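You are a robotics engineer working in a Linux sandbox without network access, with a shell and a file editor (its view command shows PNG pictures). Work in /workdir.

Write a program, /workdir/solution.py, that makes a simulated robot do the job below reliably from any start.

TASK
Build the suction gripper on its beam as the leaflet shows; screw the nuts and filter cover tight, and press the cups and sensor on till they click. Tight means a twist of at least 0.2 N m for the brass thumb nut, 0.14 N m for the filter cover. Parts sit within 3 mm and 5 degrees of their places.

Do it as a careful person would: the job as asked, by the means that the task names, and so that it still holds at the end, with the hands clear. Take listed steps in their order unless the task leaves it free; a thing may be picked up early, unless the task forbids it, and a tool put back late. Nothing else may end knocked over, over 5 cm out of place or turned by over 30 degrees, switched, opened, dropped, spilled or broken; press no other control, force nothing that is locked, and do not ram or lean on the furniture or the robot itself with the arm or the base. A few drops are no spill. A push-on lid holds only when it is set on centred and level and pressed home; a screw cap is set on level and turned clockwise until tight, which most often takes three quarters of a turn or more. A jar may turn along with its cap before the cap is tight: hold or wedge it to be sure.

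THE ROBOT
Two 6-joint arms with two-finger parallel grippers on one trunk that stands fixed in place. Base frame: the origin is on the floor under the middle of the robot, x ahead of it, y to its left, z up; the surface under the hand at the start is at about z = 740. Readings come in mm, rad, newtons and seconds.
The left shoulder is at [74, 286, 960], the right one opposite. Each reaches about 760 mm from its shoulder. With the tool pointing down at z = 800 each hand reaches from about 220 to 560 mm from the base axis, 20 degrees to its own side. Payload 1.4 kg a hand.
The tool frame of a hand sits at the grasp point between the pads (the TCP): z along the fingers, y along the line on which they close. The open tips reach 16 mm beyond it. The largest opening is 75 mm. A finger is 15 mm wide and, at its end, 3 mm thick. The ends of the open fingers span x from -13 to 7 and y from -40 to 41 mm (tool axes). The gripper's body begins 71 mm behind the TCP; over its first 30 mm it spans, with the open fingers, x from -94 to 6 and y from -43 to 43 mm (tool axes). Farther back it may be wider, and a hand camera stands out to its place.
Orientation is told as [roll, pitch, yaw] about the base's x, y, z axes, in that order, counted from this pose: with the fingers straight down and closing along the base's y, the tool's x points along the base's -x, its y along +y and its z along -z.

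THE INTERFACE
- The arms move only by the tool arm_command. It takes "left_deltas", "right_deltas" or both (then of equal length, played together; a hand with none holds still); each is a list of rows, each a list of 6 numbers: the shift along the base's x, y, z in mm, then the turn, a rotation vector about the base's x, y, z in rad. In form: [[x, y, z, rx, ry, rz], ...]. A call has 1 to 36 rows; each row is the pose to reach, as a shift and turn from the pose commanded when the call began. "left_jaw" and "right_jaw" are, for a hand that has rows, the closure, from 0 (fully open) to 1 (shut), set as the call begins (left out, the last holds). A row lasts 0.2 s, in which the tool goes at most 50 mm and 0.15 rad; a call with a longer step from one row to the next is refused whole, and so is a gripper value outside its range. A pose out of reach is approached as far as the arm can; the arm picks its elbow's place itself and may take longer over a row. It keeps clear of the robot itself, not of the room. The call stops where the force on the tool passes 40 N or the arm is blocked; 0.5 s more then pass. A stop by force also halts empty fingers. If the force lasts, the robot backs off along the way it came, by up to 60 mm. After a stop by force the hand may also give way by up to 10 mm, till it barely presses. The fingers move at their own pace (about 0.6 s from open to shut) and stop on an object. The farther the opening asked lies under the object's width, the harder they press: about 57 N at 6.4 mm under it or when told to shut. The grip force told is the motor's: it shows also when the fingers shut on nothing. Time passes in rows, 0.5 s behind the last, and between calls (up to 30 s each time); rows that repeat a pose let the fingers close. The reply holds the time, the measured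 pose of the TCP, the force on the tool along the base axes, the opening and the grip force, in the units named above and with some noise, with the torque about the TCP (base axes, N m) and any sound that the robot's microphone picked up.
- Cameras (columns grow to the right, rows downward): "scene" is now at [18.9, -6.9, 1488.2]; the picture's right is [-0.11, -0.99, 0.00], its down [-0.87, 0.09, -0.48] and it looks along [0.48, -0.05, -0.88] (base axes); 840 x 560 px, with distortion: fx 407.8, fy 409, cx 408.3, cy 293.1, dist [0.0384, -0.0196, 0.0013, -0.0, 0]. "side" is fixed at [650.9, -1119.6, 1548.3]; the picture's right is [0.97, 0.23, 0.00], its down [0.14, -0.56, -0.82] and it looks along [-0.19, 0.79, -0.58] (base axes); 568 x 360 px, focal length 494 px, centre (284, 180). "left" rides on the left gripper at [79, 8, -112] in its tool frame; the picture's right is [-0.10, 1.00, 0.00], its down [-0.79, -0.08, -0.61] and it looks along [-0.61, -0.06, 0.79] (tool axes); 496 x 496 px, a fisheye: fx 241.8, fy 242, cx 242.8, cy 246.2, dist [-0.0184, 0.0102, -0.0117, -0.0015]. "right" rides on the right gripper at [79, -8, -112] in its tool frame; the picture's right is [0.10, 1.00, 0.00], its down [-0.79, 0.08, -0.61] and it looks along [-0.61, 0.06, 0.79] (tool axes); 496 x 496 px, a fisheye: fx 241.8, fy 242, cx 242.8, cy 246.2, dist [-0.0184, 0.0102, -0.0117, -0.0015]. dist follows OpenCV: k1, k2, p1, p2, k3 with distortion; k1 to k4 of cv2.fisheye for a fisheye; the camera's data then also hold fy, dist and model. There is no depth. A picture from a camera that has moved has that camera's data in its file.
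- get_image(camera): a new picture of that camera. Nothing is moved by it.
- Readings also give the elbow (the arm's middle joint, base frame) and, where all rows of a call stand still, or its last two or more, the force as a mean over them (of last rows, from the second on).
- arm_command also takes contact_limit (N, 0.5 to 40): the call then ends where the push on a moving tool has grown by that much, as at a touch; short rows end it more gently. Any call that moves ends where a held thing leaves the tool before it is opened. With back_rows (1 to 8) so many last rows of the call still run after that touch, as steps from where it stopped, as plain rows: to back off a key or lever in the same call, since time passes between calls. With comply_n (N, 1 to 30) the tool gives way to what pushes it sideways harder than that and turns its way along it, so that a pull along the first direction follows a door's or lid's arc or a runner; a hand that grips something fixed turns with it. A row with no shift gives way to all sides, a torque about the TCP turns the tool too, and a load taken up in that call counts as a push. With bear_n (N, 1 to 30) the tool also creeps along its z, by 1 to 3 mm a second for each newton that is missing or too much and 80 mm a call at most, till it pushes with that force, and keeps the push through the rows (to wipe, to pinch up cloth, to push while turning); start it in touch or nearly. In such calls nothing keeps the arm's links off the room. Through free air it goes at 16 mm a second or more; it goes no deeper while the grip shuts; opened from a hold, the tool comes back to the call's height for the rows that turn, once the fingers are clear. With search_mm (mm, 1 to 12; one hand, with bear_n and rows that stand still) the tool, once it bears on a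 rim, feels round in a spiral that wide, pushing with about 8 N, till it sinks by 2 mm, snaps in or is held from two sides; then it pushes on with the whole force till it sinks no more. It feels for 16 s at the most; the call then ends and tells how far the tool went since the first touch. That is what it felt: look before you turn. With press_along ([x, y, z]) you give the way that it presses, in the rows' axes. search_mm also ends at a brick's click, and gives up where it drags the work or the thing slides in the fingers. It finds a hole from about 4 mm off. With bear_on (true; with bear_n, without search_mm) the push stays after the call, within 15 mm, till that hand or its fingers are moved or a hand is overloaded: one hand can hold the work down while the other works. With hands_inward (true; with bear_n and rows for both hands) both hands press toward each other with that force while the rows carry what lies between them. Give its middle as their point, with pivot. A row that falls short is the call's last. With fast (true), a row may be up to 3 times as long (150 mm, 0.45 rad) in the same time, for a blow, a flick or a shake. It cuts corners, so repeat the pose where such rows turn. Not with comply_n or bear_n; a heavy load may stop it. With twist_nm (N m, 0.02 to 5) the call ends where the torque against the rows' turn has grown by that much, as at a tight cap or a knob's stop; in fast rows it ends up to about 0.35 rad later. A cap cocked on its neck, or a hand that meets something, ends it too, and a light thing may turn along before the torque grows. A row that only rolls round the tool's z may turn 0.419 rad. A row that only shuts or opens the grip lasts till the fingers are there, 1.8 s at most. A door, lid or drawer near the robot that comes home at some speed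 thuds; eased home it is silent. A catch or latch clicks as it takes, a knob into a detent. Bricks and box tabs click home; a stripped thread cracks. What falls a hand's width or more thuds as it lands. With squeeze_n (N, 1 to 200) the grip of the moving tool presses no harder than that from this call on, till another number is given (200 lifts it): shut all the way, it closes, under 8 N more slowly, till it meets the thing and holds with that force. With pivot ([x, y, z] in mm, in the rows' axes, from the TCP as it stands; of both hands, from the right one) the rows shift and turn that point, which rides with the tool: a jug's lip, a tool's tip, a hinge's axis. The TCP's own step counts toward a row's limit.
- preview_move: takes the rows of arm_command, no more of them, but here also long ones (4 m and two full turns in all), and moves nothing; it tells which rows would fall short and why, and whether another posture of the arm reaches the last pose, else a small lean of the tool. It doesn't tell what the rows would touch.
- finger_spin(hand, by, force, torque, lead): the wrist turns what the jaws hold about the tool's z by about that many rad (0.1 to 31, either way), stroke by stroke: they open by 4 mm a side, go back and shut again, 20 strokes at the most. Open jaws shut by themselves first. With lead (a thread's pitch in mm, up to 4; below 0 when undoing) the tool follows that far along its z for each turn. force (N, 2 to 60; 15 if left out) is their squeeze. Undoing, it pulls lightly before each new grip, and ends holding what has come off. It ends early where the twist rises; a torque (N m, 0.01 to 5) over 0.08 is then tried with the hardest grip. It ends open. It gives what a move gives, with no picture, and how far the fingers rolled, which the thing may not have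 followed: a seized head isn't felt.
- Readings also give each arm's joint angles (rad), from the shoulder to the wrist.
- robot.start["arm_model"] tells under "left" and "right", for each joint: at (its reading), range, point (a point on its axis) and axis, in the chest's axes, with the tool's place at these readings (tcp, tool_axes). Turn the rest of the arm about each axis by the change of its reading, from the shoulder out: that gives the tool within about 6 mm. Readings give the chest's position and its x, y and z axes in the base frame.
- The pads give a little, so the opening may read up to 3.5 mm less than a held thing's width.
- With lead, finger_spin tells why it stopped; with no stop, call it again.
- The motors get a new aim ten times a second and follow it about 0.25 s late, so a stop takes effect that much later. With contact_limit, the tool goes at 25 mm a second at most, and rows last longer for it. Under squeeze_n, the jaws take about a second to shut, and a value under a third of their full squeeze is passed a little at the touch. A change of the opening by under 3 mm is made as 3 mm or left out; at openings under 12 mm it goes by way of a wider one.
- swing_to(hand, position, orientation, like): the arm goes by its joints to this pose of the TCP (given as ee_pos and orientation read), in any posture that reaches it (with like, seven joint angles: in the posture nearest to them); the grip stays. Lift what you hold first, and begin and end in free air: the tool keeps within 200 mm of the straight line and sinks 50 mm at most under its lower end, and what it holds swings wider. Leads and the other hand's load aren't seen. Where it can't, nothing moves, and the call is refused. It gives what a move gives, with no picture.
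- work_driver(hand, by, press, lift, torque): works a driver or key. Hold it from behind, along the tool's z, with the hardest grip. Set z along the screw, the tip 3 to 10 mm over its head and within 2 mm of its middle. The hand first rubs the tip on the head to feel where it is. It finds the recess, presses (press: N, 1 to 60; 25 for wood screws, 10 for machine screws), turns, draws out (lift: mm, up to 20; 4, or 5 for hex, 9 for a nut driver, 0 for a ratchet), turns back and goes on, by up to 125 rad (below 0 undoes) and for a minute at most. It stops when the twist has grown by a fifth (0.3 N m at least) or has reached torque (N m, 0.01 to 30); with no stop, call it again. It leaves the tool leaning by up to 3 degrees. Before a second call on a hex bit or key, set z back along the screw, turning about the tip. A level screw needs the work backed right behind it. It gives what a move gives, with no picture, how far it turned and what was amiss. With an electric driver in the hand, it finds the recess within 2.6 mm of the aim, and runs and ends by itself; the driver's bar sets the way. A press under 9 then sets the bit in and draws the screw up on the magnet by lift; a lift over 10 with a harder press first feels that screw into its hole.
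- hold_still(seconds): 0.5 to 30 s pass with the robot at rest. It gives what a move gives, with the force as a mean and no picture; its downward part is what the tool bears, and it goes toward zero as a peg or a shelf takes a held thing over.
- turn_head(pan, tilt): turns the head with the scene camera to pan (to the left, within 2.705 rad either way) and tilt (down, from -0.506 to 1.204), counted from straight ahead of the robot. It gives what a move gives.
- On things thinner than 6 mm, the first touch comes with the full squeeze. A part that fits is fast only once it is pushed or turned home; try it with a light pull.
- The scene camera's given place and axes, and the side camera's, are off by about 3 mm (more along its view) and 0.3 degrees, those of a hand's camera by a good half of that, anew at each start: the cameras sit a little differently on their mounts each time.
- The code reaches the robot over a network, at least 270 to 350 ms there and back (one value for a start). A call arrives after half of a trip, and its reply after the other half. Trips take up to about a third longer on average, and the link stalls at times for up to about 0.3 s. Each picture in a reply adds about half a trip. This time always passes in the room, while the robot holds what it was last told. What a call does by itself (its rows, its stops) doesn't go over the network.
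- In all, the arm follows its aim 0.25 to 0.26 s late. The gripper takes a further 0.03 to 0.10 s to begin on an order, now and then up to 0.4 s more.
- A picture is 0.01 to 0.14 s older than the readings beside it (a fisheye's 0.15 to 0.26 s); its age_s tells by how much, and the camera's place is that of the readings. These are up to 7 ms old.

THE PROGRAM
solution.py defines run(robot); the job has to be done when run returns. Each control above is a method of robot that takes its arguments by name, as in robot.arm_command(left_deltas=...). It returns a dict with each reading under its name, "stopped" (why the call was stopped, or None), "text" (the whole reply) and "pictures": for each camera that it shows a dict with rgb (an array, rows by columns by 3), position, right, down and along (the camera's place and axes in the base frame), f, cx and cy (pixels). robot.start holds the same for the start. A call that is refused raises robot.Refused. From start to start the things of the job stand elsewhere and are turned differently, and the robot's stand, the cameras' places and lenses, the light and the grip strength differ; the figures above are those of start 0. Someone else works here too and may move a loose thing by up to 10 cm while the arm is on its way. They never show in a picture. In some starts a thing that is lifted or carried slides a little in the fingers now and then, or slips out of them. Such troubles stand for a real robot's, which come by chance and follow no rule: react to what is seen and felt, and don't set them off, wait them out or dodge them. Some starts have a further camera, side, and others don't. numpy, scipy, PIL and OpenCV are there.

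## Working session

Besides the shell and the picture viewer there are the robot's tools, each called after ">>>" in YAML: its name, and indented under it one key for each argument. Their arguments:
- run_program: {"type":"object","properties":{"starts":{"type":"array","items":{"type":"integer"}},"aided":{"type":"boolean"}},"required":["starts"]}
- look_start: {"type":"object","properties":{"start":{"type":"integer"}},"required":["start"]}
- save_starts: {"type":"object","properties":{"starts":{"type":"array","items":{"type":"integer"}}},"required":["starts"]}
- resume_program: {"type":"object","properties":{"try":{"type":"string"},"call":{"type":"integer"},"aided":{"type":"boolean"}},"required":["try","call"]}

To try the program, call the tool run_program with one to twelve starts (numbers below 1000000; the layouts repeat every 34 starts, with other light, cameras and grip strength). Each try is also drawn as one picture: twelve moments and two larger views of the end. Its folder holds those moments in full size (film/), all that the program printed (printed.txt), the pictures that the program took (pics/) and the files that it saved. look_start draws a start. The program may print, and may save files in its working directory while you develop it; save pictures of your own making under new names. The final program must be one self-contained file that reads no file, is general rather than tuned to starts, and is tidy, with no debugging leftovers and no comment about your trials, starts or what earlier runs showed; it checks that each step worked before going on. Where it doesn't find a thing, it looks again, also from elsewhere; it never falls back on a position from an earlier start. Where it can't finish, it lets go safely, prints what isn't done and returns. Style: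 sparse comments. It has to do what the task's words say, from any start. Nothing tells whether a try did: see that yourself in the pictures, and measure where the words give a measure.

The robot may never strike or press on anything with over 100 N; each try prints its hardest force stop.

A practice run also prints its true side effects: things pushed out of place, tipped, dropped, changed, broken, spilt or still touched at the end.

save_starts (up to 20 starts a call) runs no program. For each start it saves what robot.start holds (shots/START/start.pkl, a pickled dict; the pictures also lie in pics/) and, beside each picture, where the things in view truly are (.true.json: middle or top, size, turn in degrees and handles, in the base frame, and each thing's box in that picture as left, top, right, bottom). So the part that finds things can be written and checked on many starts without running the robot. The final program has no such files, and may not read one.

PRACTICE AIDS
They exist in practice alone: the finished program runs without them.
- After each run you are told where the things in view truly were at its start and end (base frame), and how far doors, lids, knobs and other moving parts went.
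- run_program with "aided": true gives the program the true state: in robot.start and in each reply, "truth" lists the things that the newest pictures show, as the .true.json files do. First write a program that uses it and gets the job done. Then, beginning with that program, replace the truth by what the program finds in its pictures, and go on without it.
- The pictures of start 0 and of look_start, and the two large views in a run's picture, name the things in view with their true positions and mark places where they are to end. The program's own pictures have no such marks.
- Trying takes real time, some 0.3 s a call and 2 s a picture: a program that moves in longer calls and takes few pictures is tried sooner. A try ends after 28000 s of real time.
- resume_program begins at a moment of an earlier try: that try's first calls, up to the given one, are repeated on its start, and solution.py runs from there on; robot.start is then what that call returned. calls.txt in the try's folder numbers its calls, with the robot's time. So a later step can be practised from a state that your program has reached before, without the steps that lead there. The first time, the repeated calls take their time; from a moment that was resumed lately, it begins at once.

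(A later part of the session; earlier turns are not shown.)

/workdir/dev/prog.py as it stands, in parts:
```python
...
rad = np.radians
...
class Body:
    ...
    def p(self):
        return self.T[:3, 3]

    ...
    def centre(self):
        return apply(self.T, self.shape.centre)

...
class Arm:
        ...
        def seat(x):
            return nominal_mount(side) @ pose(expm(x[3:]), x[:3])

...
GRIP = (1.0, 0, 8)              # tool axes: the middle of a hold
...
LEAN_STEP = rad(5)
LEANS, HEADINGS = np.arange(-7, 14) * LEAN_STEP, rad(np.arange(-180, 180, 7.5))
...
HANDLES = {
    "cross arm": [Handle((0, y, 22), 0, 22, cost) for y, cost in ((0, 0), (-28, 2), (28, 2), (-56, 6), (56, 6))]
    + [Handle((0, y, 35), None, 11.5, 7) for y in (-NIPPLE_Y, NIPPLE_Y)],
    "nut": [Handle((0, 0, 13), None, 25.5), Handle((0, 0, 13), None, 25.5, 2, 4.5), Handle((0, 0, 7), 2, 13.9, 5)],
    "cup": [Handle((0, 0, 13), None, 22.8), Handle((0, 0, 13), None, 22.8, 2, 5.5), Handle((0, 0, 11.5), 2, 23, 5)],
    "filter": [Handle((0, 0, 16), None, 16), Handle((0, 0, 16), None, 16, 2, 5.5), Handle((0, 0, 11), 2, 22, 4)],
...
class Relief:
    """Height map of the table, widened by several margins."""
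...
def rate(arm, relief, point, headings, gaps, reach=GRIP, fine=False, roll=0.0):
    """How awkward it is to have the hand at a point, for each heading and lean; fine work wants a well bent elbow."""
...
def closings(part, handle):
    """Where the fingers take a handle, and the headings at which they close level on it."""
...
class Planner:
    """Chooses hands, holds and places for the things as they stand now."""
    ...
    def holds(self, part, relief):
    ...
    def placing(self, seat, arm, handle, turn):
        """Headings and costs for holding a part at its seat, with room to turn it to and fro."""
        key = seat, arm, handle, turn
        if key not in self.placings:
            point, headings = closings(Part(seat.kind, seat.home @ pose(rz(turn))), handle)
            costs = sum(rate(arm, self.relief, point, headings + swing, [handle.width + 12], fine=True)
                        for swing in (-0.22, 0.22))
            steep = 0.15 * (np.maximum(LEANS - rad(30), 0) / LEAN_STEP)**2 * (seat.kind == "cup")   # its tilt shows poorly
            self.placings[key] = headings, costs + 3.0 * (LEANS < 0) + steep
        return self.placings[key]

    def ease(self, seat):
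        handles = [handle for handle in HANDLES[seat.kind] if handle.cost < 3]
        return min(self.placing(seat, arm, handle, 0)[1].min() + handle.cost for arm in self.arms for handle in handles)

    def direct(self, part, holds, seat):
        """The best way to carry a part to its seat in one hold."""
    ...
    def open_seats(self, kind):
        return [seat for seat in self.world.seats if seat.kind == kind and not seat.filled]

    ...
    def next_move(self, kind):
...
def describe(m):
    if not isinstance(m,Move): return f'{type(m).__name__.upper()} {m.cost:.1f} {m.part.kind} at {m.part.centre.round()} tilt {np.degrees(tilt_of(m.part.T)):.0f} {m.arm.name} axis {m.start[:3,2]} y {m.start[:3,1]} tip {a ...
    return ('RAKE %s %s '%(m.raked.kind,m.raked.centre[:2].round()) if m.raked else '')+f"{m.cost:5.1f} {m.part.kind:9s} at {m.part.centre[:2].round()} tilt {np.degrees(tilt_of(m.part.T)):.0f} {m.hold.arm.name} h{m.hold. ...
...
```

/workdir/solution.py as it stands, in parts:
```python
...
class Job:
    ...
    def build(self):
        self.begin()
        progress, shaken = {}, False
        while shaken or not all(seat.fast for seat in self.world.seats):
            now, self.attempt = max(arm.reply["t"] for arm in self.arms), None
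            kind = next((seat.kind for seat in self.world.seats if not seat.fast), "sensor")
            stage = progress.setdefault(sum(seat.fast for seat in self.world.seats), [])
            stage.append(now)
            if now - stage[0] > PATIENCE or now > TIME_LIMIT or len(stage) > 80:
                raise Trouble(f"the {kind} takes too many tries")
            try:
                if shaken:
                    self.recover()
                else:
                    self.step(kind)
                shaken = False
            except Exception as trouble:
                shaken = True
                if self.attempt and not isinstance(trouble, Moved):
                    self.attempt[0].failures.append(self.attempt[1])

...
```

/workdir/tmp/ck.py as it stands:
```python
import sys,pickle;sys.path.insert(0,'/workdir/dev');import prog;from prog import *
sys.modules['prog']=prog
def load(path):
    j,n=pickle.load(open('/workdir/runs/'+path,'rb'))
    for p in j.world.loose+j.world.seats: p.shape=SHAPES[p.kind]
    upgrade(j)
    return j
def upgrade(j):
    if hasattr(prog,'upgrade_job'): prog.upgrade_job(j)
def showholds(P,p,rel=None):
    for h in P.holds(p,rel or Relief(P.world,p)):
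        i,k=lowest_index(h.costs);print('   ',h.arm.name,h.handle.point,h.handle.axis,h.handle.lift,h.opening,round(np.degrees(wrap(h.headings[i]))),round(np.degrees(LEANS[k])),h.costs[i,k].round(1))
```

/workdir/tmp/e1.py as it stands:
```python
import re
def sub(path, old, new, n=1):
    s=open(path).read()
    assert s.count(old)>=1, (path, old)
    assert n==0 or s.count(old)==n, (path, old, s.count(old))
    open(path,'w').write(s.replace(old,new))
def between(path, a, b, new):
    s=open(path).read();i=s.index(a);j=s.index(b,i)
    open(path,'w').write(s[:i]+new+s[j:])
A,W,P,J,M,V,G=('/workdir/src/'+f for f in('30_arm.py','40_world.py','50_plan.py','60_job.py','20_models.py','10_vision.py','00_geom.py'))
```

```bash
cd /workdir/tmp; cat > same.py <<'EOF'
from ck import *
import glob,re,time
out=[]
for run in ('054_start102','054_start121','054_start134','054_start126'):
    for f in sorted(glob.glob(f'/workdir/runs/{run}/ck/*.pkl'),key=lambda f:int(re.findall(r'(\d+)\.pkl',f)[0]))[::3]:
        j=load(f[len('/workdir/runs/'):]);w=j.world
        kind=next((s.kind for s in w.seats if not s.fast),None)
        if kind=='cup' and all(s.fast for s in w.fitted) and any(p.kind=='cup' for p in w.loose):
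            m=Planner(w,j.arms).next_move('cup');print(f[14:],describe(m) if m.part else None)
j=load('050_start50/ck/1442.pkl');m=Planner(j.world,j.arms).next_move('cup');print(describe(m) if m.part else None)
j=load('050_start50/ck/1213.pkl');m=Planner(j.world,j.arms).next_move('cup');print(describe(m) if m.part else None)
EOF
python3 same.py > same0.txt; cat > ed92.py <<'EOF'
from e1 import *
sub(P,"""            costs = sum(rate(arm, self.relief, point, headings + swing, [handle.width + 12], fine=True)
                        for swing in (-0.22, 0.22))
            steep = 0.15 * (np.maximum(LEANS - rad(30), 0) / LEAN_STEP)**2 * (seat.kind == "cup")   # its tilt shows poorly
            self.placings[key] = headings, costs + 3.0 * (LEANS < 0) + steep
""","""            gaps = [handle.width + 12]
            costs = sum(rate(arm, self.relief, point, headings + swing, gaps, fine=True) for swing in (-0.22, 0.22))
            if seat.kind == "cup":      # it can do without the turns, but its tilt shows poorly at a steep lean
                costs = np.minimum(costs, 2 * rate(arm, self.relief, point, headings, gaps, fine=True) + 12)
                costs = costs + 0.15 * (np.maximum(LEANS - rad(30), 0) / LEAN_STEP)**2
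            self.placings[key] = headings, costs + 3.0 * (LEANS < 0)
""")
EOF
python3 ed92.py; cd ..; python3 build.py; cd tmp; python3 same.py > same1.txt; wc -l same0.txt; diff same0.txt same1.txt
```

```text
18 same0.txt
```

```bash
cd /workdir/tmp; tail -3 same1.txt; cat > l16b.py <<'EOF'
from ck import *
j=load('050_start50/ck/1213.pkl');w=j.world;P=Planner(w,j.arms)
seat=max(P.open_seats('cup'),key=lambda s:s.p[0])
for h in HANDLES['cup'][:2]:
    hs,c=P.placing(seat,j.arms[1],h,0);print(h,c.min(0)[13:],np.degrees(hs[c.argmin(0)])[13:])
for p in w.loose:
    if p.kind=='cup':
        H=P.holds(p,Relief(w,[p]));print(p.centre.round(),[(h.arm.name,h.handle.lift,h.costs.min(0)[16:]) for h in H if h.arm.name=='right' and h.handle.reach==GRIP], P.direct(p,H,seat).cost)
EOF
python3 l16b.py
```

```text
054_start126/ck/1307.pkl   3.8 cup       at [414. 178.] tilt 0 left h((0, 0, 13), None, 0) o39 pick(-7,35) -> SEAT [442. 173.] (-15,35)
None
 28.0 cup       at [ 711. -199.] tilt 0 right h((0, 0, 13), None, 0) o39 pick(38,50) -> [ 488. -300.] (0,50)
Handle(point=(0, 0, 13), axis=None, width=22.8, cost=0, lift=0, reach=(1.0, 0, 8), roll=0) [  inf   inf   inf   inf   inf 34.78 16.3  15.1 ] [-180.  -180.  -180.  -180.  -180.    22.5   15.     7.5]
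Handle(point=(0, 0, 13), axis=None, width=22.8, cost=2, lift=5.5, reach=(1.0, 0, 8), roll=0) [  inf   inf   inf   inf   inf 35.24 15.94 14.49] [-180.  -180.  -180.  -180.  -180.    22.5   15.    37.5]
[ 407. -232.  752.] [('right', 0, array([0.93, 1.34, 1.86,  inf,  inf]))] 36.6482007511335
[ 441. -367.  752.] [('right', 0, array([0.93, 1.31, 1.75,  inf,  inf]))] 36.53048800361655
[392. 274. 752.] [] inf
[ 779. -128.  752.] [] inf
[ 711. -199.  752.] [('right', 0, array([inf, 2.6, inf, inf, inf])), ('right', 0, array([ inf, 3.88,  inf,  inf,  inf]))] inf
```

```bash
cd /workdir/tmp; cat > l16c.py <<'EOF'
from ck import *
j=load('050_start50/ck/1213.pkl');w=j.world;P=Planner(w,j.arms)
for p in w.loose:
    if p.kind=='cup' and p.p[1]<-200:
        for h in HANDLES['cup'][:2]:
            point,hs=closings(p,h);print(p.centre.round(),h.lift,rate(j.arms[1],Relief(w,[p]),point,hs,(39,21)).min(0)[16:])
j=load('050_start50/ck/1375.pkl');m=Planner(j.world,j.arms).next_move('cup');print(describe(m) if m.part else None)
j=load('050_start50/ck/1442.pkl');P=Planner(j.world,j.arms);print([(p.kind,p.centre.round()) for p in j.world.loose],[s.p.round() for s in P.open_seats('cup')])
EOF
python3 l16c.py
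```

```text
[ 407. -232.  752.] 0 [0.93 1.34 1.86  inf  inf]
[ 407. -232.  752.] 5.5 [0.93 1.34 1.87  inf  inf]
[ 441. -367.  752.] 0 [0.93 1.31 1.75  inf  inf]
[ 441. -367.  752.] 5.5 [0.93 1.31 1.75  inf  inf]
 36.6 cup       at [ 489. -298.] tilt 0 right h((0, 0, 13), None, 0) o39 pick(0,55) -> SEAT [696. -18.] (22,55)
[('cup', array([ 779., -128.,  752.])), ('cover', array([ 550., -277.,  758.])), ('filter', array([ 552., -337.,  751.])), ('sensor', array([ 725., -357.,  749.])), ('cup', array([525., 287., 752.]))] [array([696., -18., 813.]), array([584.,  74., 813.])]
```

```bash
cd /workdir/tmp; cat > same2.py <<'EOF'
from ck import *
import glob,re,time
from multiprocessing import Pool
def one(f):
    j=load(f[len('/workdir/runs/'):]);w=j.world
    kind=next((s.kind for s in w.seats if not s.fast),None)
    if kind and all(s.fast for s in w.fitted) and any(p.kind==kind for p in w.loose):
        m=Planner(w,j.arms).next_move(kind);return f[14:]+' '+(describe(m) if m.part else 'None')
fs=[]
for run in ('054_start102','054_start121','054_start134','054_start132','050_start50'):
    fs+=sorted(glob.glob(f'/workdir/runs/{run}/ck/*.pkl'),key=lambda f:int(re.findall(r'(\d+)\.pkl',f)[0]))[::2]
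fs+=['/workdir/runs/050_start50/ck/1442.pkl']
with Pool(2) as pool:
    for r in pool.map(one,fs,1):
        if r: print(r)
EOF
timeout 170 python3 same2.py > same0.txt; cat > ed93.py <<'EOF'
from e1 import *
sub(P,"""        return min(self.placing(seat, arm, handle, 0)[1].min() + handle.cost for arm in self.arms for handle in handles)
""","""        usable = LEANS < rad(58)    # at a steeper lean the camera meets the table before the fingers reach a part
        return min(self.placing(seat, arm, handle, 0)[1][:, usable].min() + handle.cost
                   for arm in self.arms for handle in handles)
""")
EOF
python3 ed93.py; cd ..; python3 build.py; cd tmp; timeout 170 python3 same2.py > same1.txt; wc -l same0.txt same1.txt; diff same0.txt same1.txt
```

```text
   75 same0.txt
   75 same1.txt
  150 total
60c60
< 050_start50/ck/1094.pkl   9.4 cup       at [ 496. -254.] tilt 0 right h((0, 0, 13), None, 0) o39 pick(7,55) -> SEAT [ 696. -111.] (15,55)
---
> 050_start50/ck/1094.pkl  11.4 cup       at [398.  13.] tilt 0 left h((0, 0, 13), None, 0) o39 pick(-38,55) -> SEAT [696.  74.] (-15,55)
62c62
< 050_start50/ck/1213.pkl  28.0 cup       at [ 711. -199.] tilt 0 right h((0, 0, 13), None, 0) o39 pick(38,50) -> [ 488. -300.] (0,50)
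---
> 050_start50/ck/1213.pkl  36.5 cup       at [ 441. -367.] tilt 0 right h((0, 0, 13), None, 0) o39 pick(-7,55) -> SEAT [696. -18.] (22,55)
64,69c64,69
< 050_start50/ck/1442.pkl None
< 050_start50/ck/1490.pkl None
< 050_start50/ck/1538.pkl None
< 050_start50/ck/1587.pkl None
< 050_start50/ck/1620.pkl None
< 050_start50/ck/1654.pkl None
---
> 050_start50/ck/1442.pkl  39.6 cup       at [525. 287.] tilt 0 left h((0, 0, 13), None, 0) o39 pick(0,20) -> [512. 175.] (-15,20)
> 050_start50/ck/1490.pkl  39.6 cup       at [434. 297.] tilt 0 left h((0, 0, 13), None, 0) o39 pick(0,20) -> [512. 175.] (-15,20)
> 050_start50/ck/1538.pkl  39.6 cup       at [523. 285.] tilt 0 left h((0, 0, 13), None, 0) o39 pick(0,20) -> [512. 175.] (-15,20)
> 050_start50/ck/1587.pkl  39.6 cup       at [437. 291.] tilt 0 left h((0, 0, 13), None, 0) o39 pick(0,20) -> [512. 175.] (-15,20)
> 050_start50/ck/1620.pkl  39.6 cup       at [525. 286.] tilt 0 left h((0, 0, 13), None, 0) o39 pick(0,20) -> [512. 175.] (-15,20)
> 050_start50/ck/1654.pkl  39.6 cup       at [525. 284.] tilt 0 left h((0, 0, 13), None, 0) o39 pick(0,20) -> [512. 175.] (-15,20)
71,72c71,72
< 050_start50/ck/1744.pkl None
< 050_start50/ck/1776.pkl None
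---
> 050_start50/ck/1744.pkl  39.6 cup       at [420. 300.] tilt 0 left h((0, 0, 13), None, 0) o39 pick(0,20) -> [512. 175.] (-15,20)
> 050_start50/ck/1776.pkl  39.6 cup       at [527. 285.] tilt 0 left h((0, 0, 13), None, 0) o39 pick(0,20) -> [512. 175.] (-15,20)
74,75c74,75
< 050_start50/ck/1859.pkl None
< 050_start50/ck/1442.pkl None
---
> 050_start50/ck/1859.pkl  39.6 cup       at [418. 300.] tilt 0 left h((0, 0, 13), None, 0) o39 pick(0,20) -> [512. 175.] (-15,20)
> 050_start50/ck/1442.pkl  39.6 cup       at [525. 287.] tilt 0 left h((0, 0, 13), None, 0) o39 pick(0,20) -> [512. 175.] (-15,20)
```

```bash
cd /workdir; cp -r src src_bak_1045; python3 build.py; python3 build.py final; python3 dev/lint.py solution.py; grep -n -E "note\(|snap\(|true_of|describe|traceback|deg\(|open\(|pickle|truth" solution.py; cd /tmp && python3 - <<'EOF'
import importlib.util,pickle,time
spec=importlib.util.spec_from_file_location('solution','/workdir/solution.py');m=importlib.util.module_from_spec(spec);spec.loader.exec_module(m)
start=pickle.load(open('/workdir/shots/3/start.pkl','rb'))
class Stop(BaseException): pass
class R:
    Refused=type('Refused',(Exception,),{})
    def __init__(s): s.start=start
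    def arm_command(s,**k): print('first call',list(k),len(list(k.values())[0]));raise Stop
t=time.time()
try: m.run(R())
except Stop: print('ok',round(time.time()-t,1))
EOF
rm -rf /workdir/runs/050_start{3,4,5,6,7,8,9}[0-9]/v; df -h /workdir | tail -1; tail -15 /workdir/solution.py
```

```text
unused globals ['run']
unused methods []
stored, never read []
unknown attrs ['MARGINS', 'OFFSETS', 'STEP']
long lines 0 lines 2927
first call ['left_deltas'] 12
ok 1.0
/dev/vda        252G   22G   60G  27% /
                    self.park(arm)
                return
            except Exception:
                continue


def run(robot):
    job = Job(robot)
    try:
        job.build()
    except Exception as trouble:
        print("Stopped:", trouble)
    job.withdraw()
    left = [seat.kind for seat in job.world.seats if not seat.fast] if job.world else list(NEEDED)
    print("Not done: " + ", ".join(left) if left else "The suction gripper is built.")
```

```bash
cd /workdir/tmp; cat > ed94.py <<'EOF'
from e1 import *
sub(J,"""                shaken = True
                if self.attempt""","""                print(f"Trying again at {now:.0f} s: {trouble}")
                shaken = True
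                if self.attempt""")
EOF
python3 ed94.py; cd ..; python3 build.py final; python3 dev/lint.py solution.py; cp solution.py final_1046.py; sed -n '/def build/,/def withdraw/p' solution.py
```

```text
unused globals ['run']
unused methods []
stored, never read []
unknown attrs ['MARGINS', 'OFFSETS', 'STEP']
long lines 0 lines 2928
    def build(self):
        self.begin()
        progress, shaken = {}, False
        while shaken or not all(seat.fast for seat in self.world.seats):
            now, self.attempt = max(arm.reply["t"] for arm in self.arms), None
            kind = next((seat.kind for seat in self.world.seats if not seat.fast), "sensor")
            stage = progress.setdefault(sum(seat.fast for seat in self.world.seats), [])
            stage.append(now)
            if now - stage[0] > PATIENCE or now > TIME_LIMIT or len(stage) > 80:
                raise Trouble(f"the {kind} takes too many tries")
            try:
                if shaken:
                    self.recover()
                else:
                    self.step(kind)
                shaken = False
            except Exception as trouble:
                print(f"Trying again at {now:.0f} s: {trouble}")
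                shaken = True
                if self.attempt and not isinstance(trouble, Moved):
                    self.attempt[0].failures.append(self.attempt[1])

    def withdraw(self):
```

>>> run_program:
  starts: [136,137,138,139,140,141,142,143,144,145,146,147]
  aided: false

```text
start 136: the program ran to its end; ended at 2766 s after 1228 calls; force stops 0; side effects: none; picture: runs/056_start136/film.png
truly, at the start (base frame, mm): blue cross arm middle [405.0, -115.0, 763.0], turned 9.0 degrees; blue cross arm middle [310.0, 76.0, 763.0], turned -177.0 degrees; blue cross arm middle [464.0, 390.0, 763.0], turned -78.0 degrees; blue cross arm middle [340.0, 307.0, 763.0], turned 0.0 degrees; white filter element middle [619.0, -170.0, 751.0], turned -147.0 degrees; brass thumb nut middle [623.0, 378.0, 747.0], turned 13.0 degrees; red suction cup middle [541.0, -432.0, 751.0], turned -36.0 degrees; red suction cup middle [660.0, -262.0, 751.0], turned 101.0 degrees; brass thumb nut middle [556.0, 32.0, 747.0], turned 22.0 degrees; red suction cup middle [293.0, -297.0, 751.0], turned 53.0 degrees; red suction cup middle [359.0, 77.0, 751.0], turned 28.0 degrees; brass thumb nut middle [296.0, 233.0, 747.0], turned 169.0 degrees; red suction cup middle [572.0, -247.0, 751.0], turned 80.0 degrees; red suction cup middle [246.0, -141.0, 751.0], turned -121.0 degrees; brass thumb nut middle [644.0, 333.0, 747.0], turned 169.0 degrees; red suction cup middle [402.0, 167.0, 751.0], turned 134.0 degrees
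truly, at the end (base frame, mm): blue cross arm middle [493.0, -69.0, 798.0], turned -90.0 degrees; blue cross arm middle [492.0, -161.0, 798.0], turned 90.0 degrees; blue cross arm middle [493.0, 24.0, 798.0], turned -90.0 degrees; blue cross arm middle [493.0, 117.0, 798.0], turned -89.0 degrees; white filter element middle [492.0, -220.0, 806.0], turned -135.0 degrees; brass thumb nut middle [493.0, 24.0, 803.0], turned -61.0 degrees; red suction cup middle [548.0, -161.0, 825.0], turned -7.0 degrees; red suction cup middle [549.0, -69.0, 825.0], turned 130.0 degrees; brass thumb nut middle [492.0, -161.0, 803.0], turned -55.0 degrees; red suction cup middle [436.0, -161.0, 825.0], turned 37.0 degrees; red suction cup middle [437.0, 116.0, 825.0], turned 49.0 degrees; brass thumb nut middle [493.0, 116.0, 803.0], turned 139.0 degrees; red suction cup middle [437.0, -69.0, 825.0], turned 103.0 degrees; red suction cup middle [437.0, 24.0, 825.0], turned -39.0 degrees; brass thumb nut middle [493.0, -68.0, 803.0], turned 127.0 degrees; red suction cup middle [549.0, 117.0, 825.0], turned 132.0 degrees
Trying again at 2107 s: the cup is not where it was
The suction gripper is built.

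start 137: the program ran to its end; ended at 2886 s after 1204 calls; force stops 0; side effects: none; picture: runs/056_start137/film.png
truly, at the start (base frame, mm): blue cross arm middle [514.0, -31.0, 763.0], turned -178.0 degrees; blue cross arm middle [419.0, 131.0, 763.0], turned -162.0 degrees; blue cross arm middle [398.0, 334.0, 763.0], turned 12.0 degrees; blue cross arm middle [487.0, 295.0, 763.0], turned 9.0 degrees; white filter element middle [488.0, -379.0, 751.0], turned 97.0 degrees; brass thumb nut middle [459.0, 430.0, 747.0], turned 150.0 degrees; red suction cup middle [522.0, -171.0, 751.0], turned 0.0 degrees; red suction cup middle [722.0, -211.0, 751.0], turned 75.0 degrees; brass thumb nut middle [668.0, 77.0, 747.0], turned 35.0 degrees; red suction cup middle [369.0, -166.0, 750.0], turned -97.0 degrees; red suction cup middle [550.0, -371.0, 751.0], turned 163.0 degrees; brass thumb nut middle [734.0, 343.0, 747.0], turned -167.0 degrees; red suction cup middle [654.0, 17.0, 751.0], turned -164.0 degrees; red suction cup middle [383.0, -92.0, 759.0], turned 167.0 degrees; brass thumb nut middle [509.0, 154.0, 747.0], turned -98.0 degrees; red suction cup middle [359.0, 107.0, 751.0], turned -169.0 degrees
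truly, at the end (base frame, mm): blue cross arm middle [592.0, -112.0, 798.0], turned 90.0 degrees; blue cross arm middle [593.0, -19.0, 798.0], turned 91.0 degrees; blue cross arm middle [593.0, 166.0, 798.0], turned 92.0 degrees; blue cross arm middle [593.0, 73.0, 798.0], turned 88.0 degrees; white filter element middle [488.0, -379.0, 751.0], turned 97.0 degrees; brass thumb nut middle [593.0, 73.0, 803.0], turned 93.0 degrees; red suction cup middle [522.0, -171.0, 751.0], turned 0.0 degrees; red suction cup middle [722.0, -211.0, 751.0], turned 75.0 degrees; brass thumb nut middle [593.0, 166.0, 803.0], turned -7.0 degrees; red suction cup middle [369.0, -166.0, 750.0], turned -97.0 degrees; red suction cup middle [550.0, -371.0, 751.0], turned 163.0 degrees; brass thumb nut middle [696.0, -64.0, 752.0], turned 6.0 degrees; red suction cup middle [574.0, 428.0, 751.0], turned -129.0 degrees; red suction cup middle [383.0, -92.0, 759.0], turned 167.0 degrees; brass thumb nut middle [593.0, -112.0, 803.0], turned 175.0 degrees; red suction cup middle [359.0, 107.0, 751.0], turned -169.0 degrees
Trying again at 1577 s: the nut does not sit on its seat
Trying again at 2604 s: the nut is not where it was
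Stopped: the nut takes too many tries
Not done: nut, cup, cup, cup, cup, cup, cup, cup, cup, filter, cover, sensor

start 138: the program ran to its end; ended at 4154 s after 1877 calls; force stops 7, the hardest at 40 N; side effects: none; picture: runs/056_start138/film.png
truly, at the start (base frame, mm): blue cross arm middle [388.0, 58.0, 763.0], turned 9.0 degrees; blue cross arm middle [440.0, 52.0, 763.0], turned -177.0 degrees; blue cross arm middle [405.0, 218.0, 763.0], turned 171.0 degrees; blue cross arm middle [478.0, 336.0, 763.0], turned -161.0 degrees; white filter element middle [341.0, -217.0, 751.0], turned 122.0 degrees; brass thumb nut middle [636.0, 374.0, 752.0], turned -69.0 degrees; red suction cup middle [512.0, 151.0, 751.0], turned 69.0 degrees; red suction cup middle [463.0, -329.0, 751.0], turned 143.0 degrees; brass thumb nut middle [524.0, 52.0, 747.0], turned 145.0 degrees; red suction cup middle [518.0, -202.0, 751.0], turned 110.0 degrees; red suction cup middle [455.0, -409.0, 751.0], turned 24.0 degrees; brass thumb nut middle [516.0, 105.0, 747.0], turned 84.0 degrees; red suction cup middle [660.0, -107.0, 751.0], turned -70.0 degrees; red suction cup middle [679.0, -232.0, 751.0], turned 165.0 degrees; brass thumb nut middle [758.0, 222.0, 747.0], turned 9.0 degrees; red suction cup middle [656.0, -32.0, 751.0], turned 87.0 degrees
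truly, at the end (base frame, mm): blue cross arm middle [593.0, 23.0, 798.0], turned 92.0 degrees; blue cross arm middle [592.0, -162.0, 798.0], turned 90.0 degrees; blue cross arm middle [593.0, -70.0, 798.0], turned 91.0 degrees; blue cross arm middle [593.0, 116.0, 798.0], turned 91.0 degrees; white filter element middle [592.0, -221.0, 806.0], turned 122.0 degrees; brass thumb nut middle [593.0, -69.0, 803.0], turned -59.0 degrees; red suction cup middle [649.0, 116.0, 825.0], turned 50.0 degrees; red suction cup middle [537.0, -70.0, 825.0], turned 165.0 degrees; brass thumb nut middle [594.0, 116.0, 803.0], turned 114.0 degrees; red suction cup middle [649.0, -69.0, 825.0], turned 104.0 degrees; red suction cup middle [649.0, 24.0, 825.0], turned 83.0 degrees; brass thumb nut middle [592.0, -162.0, 803.0], turned 31.0 degrees; red suction cup middle [536.0, -162.0, 825.0], turned -58.0 degrees; red suction cup middle [648.0, -161.0, 825.0], turned 159.0 degrees; brass thumb nut middle [593.0, 23.0, 803.0], turned -54.0 degrees; red suction cup middle [537.0, 115.0, 825.0], turned 123.0 degrees
Trying again at 1031 s: the left arm fell short
Trying again at 1523 s: no room for the fingers at the nut
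Trying again at 1926 s: the nut is not where it was
Trying again at 2533 s: the cup has shifted in the fingers
Trying again at 2720 s: the cup did not click
Trying again at 2784 s: the fingers did not take the cup's rim
Trying again at 2808 s: the cup did not click
Trying again at 2962 s: the cup has turned in the fingers
Trying again at 3635 s: the cup did not click
Trying again at 3783 s: the hand does not get to the cover
The suction gripper is built.

start 139: the program ran to its end; ended at 2635 s after 1149 calls; force stops 2, the hardest at 40 N; side effects: none; picture: runs/056_start139/film.png
truly, at the start (base frame, mm): blue cross arm middle [319.0, 26.0, 763.0], turned -93.0 degrees; blue cross arm middle [246.0, 227.0, 763.0], turned 0.0 degrees; blue cross arm middle [341.0, 411.0, 763.0], turned 54.0 degrees; blue cross arm middle [372.0, 165.0, 763.0], turned 173.0 degrees; white filter element middle [628.0, -279.0, 751.0], turned 45.0 degrees; brass thumb nut middle [595.0, 183.0, 747.0], turned -11.0 degrees; red suction cup middle [276.0, 110.0, 751.0], turned -133.0 degrees; red suction cup middle [403.0, -259.0, 751.0], turned 106.0 degrees; brass thumb nut middle [608.0, 278.0, 747.0], turned -85.0 degrees; red suction cup middle [302.0, -285.0, 751.0], turned -91.0 degrees; red suction cup middle [431.0, 21.0, 751.0], turned 18.0 degrees; brass thumb nut middle [296.0, 236.0, 747.0], turned 52.0 degrees; red suction cup middle [323.0, 89.0, 751.0], turned -110.0 degrees; red suction cup middle [259.0, -236.0, 751.0], turned 86.0 degrees; brass thumb nut middle [389.0, 321.0, 747.0], turned 94.0 degrees; red suction cup middle [419.0, -143.0, 751.0], turned -137.0 degrees
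truly, at the end (base frame, mm): blue cross arm middle [492.0, -111.0, 798.0], turned -90.0 degrees; blue cross arm middle [493.0, 74.0, 798.0], turned 90.0 degrees; blue cross arm middle [493.0, 166.0, 798.0], turned 90.0 degrees; blue cross arm middle [493.0, -19.0, 798.0], turned -90.0 degrees; white filter element middle [492.0, -171.0, 806.0], turned 117.0 degrees; brass thumb nut middle [493.0, 73.0, 803.0], turned -90.0 degrees; red suction cup middle [437.0, 166.0, 825.0], turned -92.0 degrees; red suction cup middle [437.0, 73.0, 825.0], turned 154.0 degrees; brass thumb nut middle [493.0, -19.0, 803.0], turned -155.0 degrees; red suction cup middle [437.0, -19.0, 825.0], turned -81.0 degrees; red suction cup middle [549.0, 166.0, 825.0], turned 77.0 degrees; brass thumb nut middle [493.0, 166.0, 803.0], turned 39.0 degrees; red suction cup middle [549.0, 74.0, 825.0], turned -96.0 degrees; red suction cup middle [436.0, -111.0, 825.0], turned 65.0 degrees; brass thumb nut middle [493.0, -111.0, 803.0], turned 6.0 degrees; red suction cup middle [549.0, -19.0, 825.0], turned -152.0 degrees
Trying again at 2244 s: the filter does not go down its pin
The suction gripper is built.

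start 140: the program ran to its end; ended at 3273 s after 1419 calls; force stops 0; side effects: none; picture: runs/056_start140/film.png
truly, at the start (base frame, mm): blue cross arm middle [331.0, 90.0, 763.0], turned 11.0 degrees; blue cross arm middle [472.0, -75.0, 763.0], turned 2.0 degrees; blue cross arm middle [411.0, 380.0, 763.0], turned 89.0 degrees; blue cross arm middle [368.0, 270.0, 763.0], turned 8.0 degrees; white filter element middle [536.0, -279.0, 748.0], turned -7.0 degrees; brass thumb nut middle [405.0, -25.0, 747.0], turned -76.0 degrees; red suction cup middle [649.0, -170.0, 751.0], turned -12.0 degrees; red suction cup middle [298.0, -268.0, 751.0], turned -122.0 degrees; brass thumb nut middle [545.0, 405.0, 747.0], turned -72.0 degrees; red suction cup middle [386.0, -391.0, 751.0], turned 138.0 degrees; red suction cup middle [386.0, 40.0, 751.0], turned -27.0 degrees; brass thumb nut middle [427.0, 253.0, 747.0], turned -139.0 degrees; red suction cup middle [439.0, -288.0, 751.0], turned -142.0 degrees; red suction cup middle [464.0, -232.0, 751.0], turned 125.0 degrees; brass thumb nut middle [439.0, 322.0, 747.0], turned -5.0 degrees; red suction cup middle [466.0, 116.0, 751.0], turned -155.0 degrees
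truly, at the end (base frame, mm): blue cross arm middle [543.0, -70.0, 798.0], turned -90.0 degrees; blue cross arm middle [543.0, -162.0, 798.0], turned -90.0 degrees; blue cross arm middle [543.0, 115.0, 798.0], turned 92.0 degrees; blue cross arm middle [543.0, 23.0, 798.0], turned 92.0 degrees; white filter element middle [543.0, -221.0, 806.0], turned -82.0 degrees; brass thumb nut middle [543.0, -162.0, 803.0], turned -136.0 degrees; red suction cup middle [599.0, -70.0, 825.0], turned -1.0 degrees; red suction cup middle [487.0, -162.0, 825.0], turned -144.0 degrees; brass thumb nut middle [543.0, -69.0, 803.0], turned -135.0 degrees; red suction cup middle [599.0, -161.0, 825.0], turned 163.0 degrees; red suction cup middle [599.0, 117.0, 825.0], turned -15.0 degrees; brass thumb nut middle [543.0, 116.0, 803.0], turned 173.0 degrees; red suction cup middle [487.0, 21.0, 825.0], turned -106.0 degrees; red suction cup middle [487.0, -69.0, 825.0], turned 145.0 degrees; brass thumb nut middle [543.0, 23.0, 803.0], turned -83.0 degrees; red suction cup middle [599.0, 24.0, 825.0], turned -163.0 degrees
Trying again at 1070 s: the left hand is held down
Trying again at 1117 s: the left hand is held down
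Trying again at 1134 s: the left hand is held down
Trying again at 1151 s: the left hand is held down
Trying again at 1167 s: the left hand is held down
Trying again at 1184 s: the left hand is held down
Trying again at 1201 s: the left hand is held down
Trying again at 1217 s: the left hand is held down
Trying again at 1234 s: the left hand is held down
Trying again at 1250 s: the left hand is held down
Trying again at 1267 s: the left hand is held down
Trying again at 1611 s: the nut is not where it was
Trying again at 2337 s: the cup has turned in the fingers
Trying again at 2706 s: the cup did not click
The suction gripper is built.

start 141: the program ran to its end; ended at 2960 s after 1333 calls; force stops 0; side effects: none; picture: runs/056_start141/film.png
truly, at the start (base frame, mm): blue cross arm middle [414.0, 165.0, 763.0], turned 175.0 degrees; blue cross arm middle [315.0, 80.0, 763.0], turned 171.0 degrees; blue cross arm middle [272.0, 241.0, 763.0], turned -25.0 degrees; blue cross arm middle [331.0, 411.0, 763.0], turned 127.0 degrees; white filter element middle [574.0, -32.0, 751.0], turned 8.0 degrees; brass thumb nut middle [582.0, 92.0, 747.0], turned 153.0 degrees; red suction cup middle [340.0, 253.0, 751.0], turned 54.0 degrees; red suction cup middle [344.0, 185.0, 751.0], turned 167.0 degrees; brass thumb nut middle [369.0, 322.0, 747.0], turned -162.0 degrees; red suction cup middle [403.0, -150.0, 751.0], turned 152.0 degrees; red suction cup middle [529.0, -364.0, 751.0], turned 101.0 degrees; brass thumb nut middle [619.0, 263.0, 747.0], turned 99.0 degrees; red suction cup middle [333.0, -341.0, 751.0], turned 122.0 degrees; red suction cup middle [591.0, 12.0, 751.0], turned -13.0 degrees; brass thumb nut middle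 [616.0, 352.0, 747.0], turned -140.0 degrees; red suction cup middle [417.0, 30.0, 751.0], turned 50.0 degrees
truly, at the end (base frame, mm): blue cross arm middle [493.0, 73.0, 798.0], turned -89.0 degrees; blue cross arm middle [493.0, -112.0, 798.0], turned 90.0 degrees; blue cross arm middle [493.0, 166.0, 798.0], turned -89.0 degrees; blue cross arm middle [493.0, -19.0, 798.0], turned 90.0 degrees; white filter element middle [493.0, -171.0, 806.0], turned -20.0 degrees; brass thumb nut middle [493.0, 73.0, 803.0], turned 130.0 degrees; red suction cup middle [549.0, 166.0, 825.0], turned 44.0 degrees; red suction cup middle [437.0, 72.0, 825.0], turned 150.0 degrees; brass thumb nut middle [493.0, 166.0, 803.0], turned 134.0 degrees; red suction cup middle [549.0, -19.0, 825.0], turned 155.0 degrees; red suction cup middle [549.0, -112.0, 825.0], turned 129.0 degrees; brass thumb nut middle [493.0, -112.0, 803.0], turned 27.0 degrees; red suction cup middle [437.0, -112.0, 825.0], turned 164.0 degrees; red suction cup middle [437.0, 165.0, 825.0], turned -23.0 degrees; brass thumb nut middle [493.0, -19.0, 803.0], turned 146.0 degrees; red suction cup middle [549.0, 74.0, 825.0], turned 51.0 degrees
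Trying again at 1901 s: a part nearby has been moved
Trying again at 2114 s: the cup has turned in the fingers
The suction gripper is built.

start 142: the program ran to its end; ended at 3117 s after 1405 calls; force stops 0; side effects: none; picture: runs/056_start142/film.png
truly, at the start (base frame, mm): blue cross arm middle [299.0, 110.0, 763.0], turned -7.0 degrees; blue cross arm middle [347.0, 86.0, 763.0], turned 1.0 degrees; blue cross arm middle [309.0, 385.0, 763.0], turned -40.0 degrees; blue cross arm middle [421.0, 213.0, 763.0], turned -19.0 degrees; white filter element middle [564.0, -25.0, 751.0], turned 146.0 degrees; brass thumb nut middle [448.0, 362.0, 755.0], turned 7.0 degrees; red suction cup middle [408.0, -290.0, 751.0], turned 42.0 degrees; red suction cup middle [571.0, 59.0, 751.0], turned -101.0 degrees; brass thumb nut middle [708.0, 279.0, 747.0], turned -25.0 degrees; red suction cup middle [358.0, -141.0, 759.0], turned -147.0 degrees; red suction cup middle [549.0, -380.0, 751.0], turned -105.0 degrees; brass thumb nut middle [562.0, 152.0, 747.0], turned 161.0 degrees; red suction cup middle [350.0, -265.0, 751.0], turned 171.0 degrees; red suction cup middle [460.0, -353.0, 751.0], turned -61.0 degrees; brass thumb nut middle [414.0, 92.0, 747.0], turned 44.0 degrees; red suction cup middle [448.0, 14.0, 751.0], turned -16.0 degrees
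truly, at the end (base frame, mm): blue cross arm middle [493.0, -19.0, 798.0], turned -90.0 degrees; blue cross arm middle [492.0, -111.0, 798.0], turned -90.0 degrees; blue cross arm middle [493.0, 74.0, 798.0], turned -89.0 degrees; blue cross arm middle [493.0, 167.0, 798.0], turned -90.0 degrees; white filter element middle [492.0, -170.0, 806.0], turned -173.0 degrees; brass thumb nut middle [493.0, 74.0, 803.0], turned -109.0 degrees; red suction cup middle [436.0, -111.0, 825.0], turned 68.0 degrees; red suction cup middle [437.0, 73.0, 825.0], turned -103.0 degrees; brass thumb nut middle [493.0, -111.0, 803.0], turned -144.0 degrees; red suction cup middle [437.0, 166.0, 825.0], turned -95.0 degrees; red suction cup middle [437.0, -19.0, 825.0], turned -65.0 degrees; brass thumb nut middle [493.0, 166.0, 803.0], turned 140.0 degrees; red suction cup middle [548.0, -111.0, 825.0], turned -176.0 degrees; red suction cup middle [549.0, -19.0, 825.0], turned -26.0 degrees; brass thumb nut middle [493.0, -18.0, 803.0], turned -6.0 degrees; red suction cup middle [549.0, 75.0, 825.0], turned -23.0 degrees
Trying again at 1544 s: the left hand met something
Trying again at 2581 s: the filter does not go down its pin
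The suction gripper is built.

start 143: the program ran to its end; ended at 3749 s after 1734 calls; force stops 0; side effects: none; picture: runs/056_start143/film.png
truly, at the start (base frame, mm): blue cross arm middle [322.0, 29.0, 763.0], turned 153.0 degrees; blue cross arm middle [408.0, 59.0, 763.0], turned 0.0 degrees; blue cross arm middle [338.0, 189.0, 763.0], turned 20.0 degrees; blue cross arm middle [437.0, 247.0, 763.0], turned 2.0 degrees; white filter element middle [647.0, -257.0, 751.0], turned 155.0 degrees; brass thumb nut middle [646.0, 339.0, 747.0], turned -172.0 degrees; red suction cup middle [622.0, -18.0, 751.0], turned -74.0 degrees; red suction cup middle [456.0, -10.0, 751.0], turned 155.0 degrees; brass thumb nut middle [346.0, 303.0, 747.0], turned -73.0 degrees; red suction cup middle [301.0, -98.0, 751.0], turned 40.0 degrees; red suction cup middle [499.0, -104.0, 751.0], turned -175.0 degrees; brass thumb nut middle [287.0, 340.0, 747.0], turned 55.0 degrees; red suction cup middle [371.0, -286.0, 751.0], turned 32.0 degrees; red suction cup middle [612.0, -205.0, 751.0], turned 88.0 degrees; brass thumb nut middle [350.0, 353.0, 747.0], turned 66.0 degrees; red suction cup middle [459.0, 88.0, 751.0], turned 88.0 degrees
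truly, at the end (base frame, mm): blue cross arm middle [543.0, -162.0, 798.0], turned 91.0 degrees; blue cross arm middle [543.0, -70.0, 798.0], turned -88.0 degrees; blue cross arm middle [543.0, 116.0, 798.0], turned 91.0 degrees; blue cross arm middle [543.0, 24.0, 798.0], turned 92.0 degrees; white filter element middle [543.0, -221.0, 806.0], turned 156.0 degrees; brass thumb nut middle [543.0, -69.0, 803.0], turned 120.0 degrees; red suction cup middle [599.0, 117.0, 825.0], turned -50.0 degrees; red suction cup middle [487.0, 22.0, 825.0], turned 146.0 degrees; brass thumb nut middle [543.0, 116.0, 803.0], turned -132.0 degrees; red suction cup middle [599.0, 25.0, 825.0], turned 59.0 degrees; red suction cup middle [487.0, -71.0, 825.0], turned -153.0 degrees; brass thumb nut middle [543.0, -162.0, 803.0], turned -113.0 degrees; red suction cup middle [599.0, -68.0, 825.0], turned 57.0 degrees; red suction cup middle [599.0, -161.0, 825.0], turned 48.0 degrees; brass thumb nut middle [543.0, 23.0, 803.0], turned -7.0 degrees; red suction cup middle [487.0, 115.0, 825.0], turned 121.0 degrees
Trying again at 1469 s: a part nearby has been moved
Trying again at 2223 s: the cup did not click
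Trying again at 2281 s: the cup did not click
Trying again at 2443 s: the hand does not get to the cup
Trying again at 2579 s: the cup did not click
Trying again at 2729 s: the cup is not in the fingers
Trying again at 3389 s: the sensor does not find its pin
The suction gripper is built.

start 144: the program ran to its end; ended at 3168 s after 1438 calls; force stops 0; side effects: none; picture: runs/056_start144/film.png
truly, at the start (base frame, mm): blue cross arm middle [477.0, 212.0, 763.0], turned -168.0 degrees; blue cross arm middle [675.0, 134.0, 763.0], turned -16.0 degrees; blue cross arm middle [412.0, 277.0, 763.0], turned 4.0 degrees; blue cross arm middle [660.0, 434.0, 763.0], turned -83.0 degrees; white filter element middle [401.0, -232.0, 751.0], turned -78.0 degrees; brass thumb nut middle [482.0, 384.0, 747.0], turned 25.0 degrees; red suction cup middle [429.0, 84.0, 751.0], turned 134.0 degrees; red suction cup middle [514.0, -197.0, 751.0], turned -18.0 degrees; brass thumb nut middle [480.0, 40.0, 747.0], turned -156.0 degrees; red suction cup middle [541.0, 160.0, 751.0], turned 168.0 degrees; red suction cup middle [547.0, -371.0, 751.0], turned -98.0 degrees; brass thumb nut middle [378.0, 387.0, 747.0], turned 99.0 degrees; red suction cup middle [391.0, 154.0, 751.0], turned -52.0 degrees; red suction cup middle [439.0, -318.0, 751.0], turned -37.0 degrees; brass thumb nut middle [696.0, 383.0, 747.0], turned -102.0 degrees; red suction cup middle [494.0, -28.0, 751.0], turned 21.0 degrees
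truly, at the end (base frame, mm): blue cross arm middle [593.0, 165.0, 798.0], turned -89.0 degrees; blue cross arm middle [592.0, -112.0, 798.0], turned -90.0 degrees; blue cross arm middle [593.0, 73.0, 798.0], turned 91.0 degrees; blue cross arm middle [593.0, -19.0, 798.0], turned -90.0 degrees; white filter element middle [592.0, -171.0, 806.0], turned -78.0 degrees; brass thumb nut middle [593.0, 73.0, 803.0], turned -52.0 degrees; red suction cup middle [537.0, 72.0, 825.0], turned 140.0 degrees; red suction cup middle [537.0, -19.0, 825.0], turned -5.0 degrees; brass thumb nut middle [593.0, -112.0, 803.0], turned -175.0 degrees; red suction cup middle [537.0, 164.0, 825.0], turned 165.0 degrees; red suction cup middle [648.0, -112.0, 825.0], turned -73.0 degrees; brass thumb nut middle [593.0, 166.0, 803.0], turned 36.0 degrees; red suction cup middle [649.0, 74.0, 825.0], turned -51.0 degrees; red suction cup middle [536.0, -112.0, 825.0], turned -14.0 degrees; brass thumb nut middle [593.0, -19.0, 803.0], turned -161.0 degrees; red suction cup middle [649.0, 166.0, 825.0], turned 53.0 degrees
Trying again at 259 s: the cross arm does not go down its pin
Trying again at 339 s: the cross arm does not go down its pin
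The suction gripper is built.

start 145: the program ran to its end; ended at 2767 s after 1251 calls; force stops 1, the hardest at 40 N; side effects: none; picture: runs/056_start145/film.png
truly, at the start (base frame, mm): blue cross arm middle [359.0, 40.0, 763.0], turned 4.0 degrees; blue cross arm middle [404.0, 61.0, 763.0], turned -2.0 degrees; blue cross arm middle [310.0, 273.0, 763.0], turned -4.0 degrees; blue cross arm middle [381.0, 284.0, 763.0], turned 3.0 degrees; white filter element middle [623.0, -300.0, 751.0], turned -59.0 degrees; brass thumb nut middle [651.0, 264.0, 755.0], turned 34.0 degrees; red suction cup middle [284.0, 1.0, 751.0], turned 33.0 degrees; red suction cup middle [600.0, -176.0, 751.0], turned -2.0 degrees; brass thumb nut middle [466.0, 25.0, 747.0], turned -132.0 degrees; red suction cup middle [478.0, 128.0, 751.0], turned -77.0 degrees; red suction cup middle [433.0, -133.0, 759.0], turned 170.0 degrees; brass thumb nut middle [496.0, 378.0, 747.0], turned -93.0 degrees; red suction cup middle [480.0, -223.0, 751.0], turned -70.0 degrees; red suction cup middle [301.0, -58.0, 751.0], turned -14.0 degrees; brass thumb nut middle [462.0, 193.0, 747.0], turned -59.0 degrees; red suction cup middle [389.0, -405.0, 751.0], turned 158.0 degrees
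truly, at the end (base frame, mm): blue cross arm middle [543.0, -70.0, 798.0], turned -89.0 degrees; blue cross arm middle [543.0, -162.0, 798.0], turned -91.0 degrees; blue cross arm middle [543.0, 23.0, 798.0], turned -89.0 degrees; blue cross arm middle [543.0, 116.0, 798.0], turned 91.0 degrees; white filter element middle [544.0, -221.0, 806.0], turned -52.0 degrees; brass thumb nut middle [543.0, -69.0, 803.0], turned -48.0 degrees; red suction cup middle [487.0, 22.0, 825.0], turned 51.0 degrees; red suction cup middle [599.0, -163.0, 825.0], turned 32.0 degrees; brass thumb nut middle [543.0, -162.0, 803.0], turned 170.0 degrees; red suction cup middle [599.0, 116.0, 825.0], turned -77.0 degrees; red suction cup middle [599.0, 24.0, 825.0], turned -168.0 degrees; brass thumb nut middle [543.0, 116.0, 803.0], turned -160.0 degrees; red suction cup middle [599.0, -69.0, 825.0], turned -53.0 degrees; red suction cup middle [487.0, 115.0, 825.0], turned 14.0 degrees; brass thumb nut middle [543.0, 23.0, 803.0], turned -101.0 degrees; red suction cup middle [487.0, -161.0, 825.0], turned -165.0 degrees
Trying again at 127 s: the cup is not where it was
The suction gripper is built.

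start 146: the program ran to its end; ended at 3384 s after 1540 calls; force stops 0; side effects: none; picture: runs/056_start146/film.png
truly, at the start (base frame, mm): blue cross arm middle [244.0, 72.0, 763.0], turned 2.0 degrees; blue cross arm middle [312.0, 62.0, 763.0], turned 9.0 degrees; blue cross arm middle [384.0, 92.0, 763.0], turned -3.0 degrees; blue cross arm middle [262.0, 259.0, 763.0], turned 2.0 degrees; white filter element middle [370.0, -284.0, 751.0], turned -150.0 degrees; brass thumb nut middle [515.0, 188.0, 747.0], turned -67.0 degrees; red suction cup middle [361.0, -231.0, 751.0], turned -24.0 degrees; red suction cup middle [215.0, -192.0, 751.0], turned 36.0 degrees; brass thumb nut middle [456.0, 238.0, 755.0], turned 170.0 degrees; red suction cup middle [414.0, -402.0, 751.0], turned -60.0 degrees; red suction cup middle [515.0, -167.0, 751.0], turned -87.0 degrees; brass thumb nut middle [519.0, 348.0, 747.0], turned 9.0 degrees; red suction cup middle [342.0, -420.0, 751.0], turned 103.0 degrees; red suction cup middle [371.0, -137.0, 751.0], turned -119.0 degrees; brass thumb nut middle [195.0, 106.0, 747.0], turned 19.0 degrees; red suction cup middle [535.0, -28.0, 751.0], turned 74.0 degrees
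truly, at the end (base frame, mm): blue cross arm middle [443.0, 116.0, 798.0], turned 90.0 degrees; blue cross arm middle [443.0, -69.0, 798.0], turned -89.0 degrees; blue cross arm middle [443.0, -161.0, 798.0], turned -90.0 degrees; blue cross arm middle [443.0, 23.0, 798.0], turned 92.0 degrees; white filter element middle [444.0, -221.0, 806.0], turned -133.0 degrees; brass thumb nut middle [443.0, -69.0, 803.0], turned -135.0 degrees; red suction cup middle [387.0, -161.0, 825.0], turned -13.0 degrees; red suction cup middle [387.0, 116.0, 825.0], turned 101.0 degrees; brass thumb nut middle [443.0, 23.0, 803.0], turned 161.0 degrees; red suction cup middle [387.0, -70.0, 825.0], turned 2.0 degrees; red suction cup middle [387.0, 22.0, 825.0], turned -62.0 degrees; brass thumb nut middle [443.0, 116.0, 803.0], turned -50.0 degrees; red suction cup middle [499.0, 25.0, 825.0], turned 158.0 degrees; red suction cup middle [499.0, -69.0, 825.0], turned -118.0 degrees; brass thumb nut middle [443.0, -162.0, 803.0], turned -129.0 degrees; red suction cup middle [499.0, 116.0, 825.0], turned 88.0 degrees
Trying again at 1355 s: no room for the fingers at the nut
Trying again at 1378 s: the right arm fell short
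Trying again at 1390 s: the right arm fell short
Trying again at 1806 s: the cup has turned in the fingers
Trying again at 2358 s: the cup did not click
Trying again at 2608 s: the right arm fell short
Trying again at 2624 s: the hand does not get to the cup
Trying again at 2675 s: the right arm fell short
Trying again at 2684 s: the right arm fell short
The suction gripper is built.

start 147: the program ran to its end; ended at 3062 s after 1338 calls; force stops 0; side effects: none; picture: runs/056_start147/film.png
truly, at the start (base frame, mm): blue cross arm middle [355.0, 116.0, 763.0], turned 157.0 degrees; blue cross arm middle [429.0, 187.0, 763.0], turned -6.0 degrees; blue cross arm middle [308.0, 317.0, 763.0], turned -3.0 degrees; blue cross arm middle [361.0, 331.0, 763.0], turned 0.0 degrees; white filter element middle [581.0, -114.0, 751.0], turned 130.0 degrees; brass thumb nut middle [560.0, 363.0, 755.0], turned -153.0 degrees; red suction cup middle [559.0, 22.0, 751.0], turned -104.0 degrees; red suction cup middle [270.0, -228.0, 751.0], turned 77.0 degrees; brass thumb nut middle [438.0, 59.0, 747.0], turned -160.0 degrees; red suction cup middle [406.0, -162.0, 751.0], turned -171.0 degrees; red suction cup middle [390.0, -363.0, 751.0], turned 22.0 degrees; brass thumb nut middle [254.0, 354.0, 747.0], turned -137.0 degrees; red suction cup middle [419.0, -90.0, 751.0], turned 71.0 degrees; red suction cup middle [398.0, -216.0, 751.0], turned 41.0 degrees; brass thumb nut middle [292.0, 427.0, 747.0], turned -108.0 degrees; red suction cup middle [575.0, 127.0, 751.0], turned 173.0 degrees
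truly, at the end (base frame, mm): blue cross arm middle [493.0, -111.0, 798.0], turned 90.0 degrees; blue cross arm middle [493.0, -19.0, 798.0], turned 90.0 degrees; blue cross arm middle [493.0, 74.0, 798.0], turned -88.0 degrees; blue cross arm middle [493.0, 166.0, 798.0], turned -88.0 degrees; white filter element middle [493.0, -171.0, 806.0], turned 123.0 degrees; brass thumb nut middle [493.0, 73.0, 803.0], turned 170.0 degrees; red suction cup middle [549.0, 168.0, 825.0], turned -52.0 degrees; red suction cup middle [437.0, -19.0, 825.0], turned 54.0 degrees; brass thumb nut middle [493.0, -112.0, 803.0], turned 141.0 degrees; red suction cup middle [549.0, -111.0, 825.0], turned -174.0 degrees; red suction cup middle [437.0, 72.0, 825.0], turned 83.0 degrees; brass thumb nut middle [493.0, 166.0, 803.0], turned 105.0 degrees; red suction cup middle [437.0, -112.0, 825.0], turned 66.0 degrees; red suction cup middle [549.0, -19.0, 825.0], turned 56.0 degrees; brass thumb nut middle [493.0, -19.0, 803.0], turned 127.0 degrees; red suction cup middle [549.0, 75.0, 825.0], turned 124.0 degrees
Trying again at 367 s: a part nearby has been moved
The suction gripper is built.
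```

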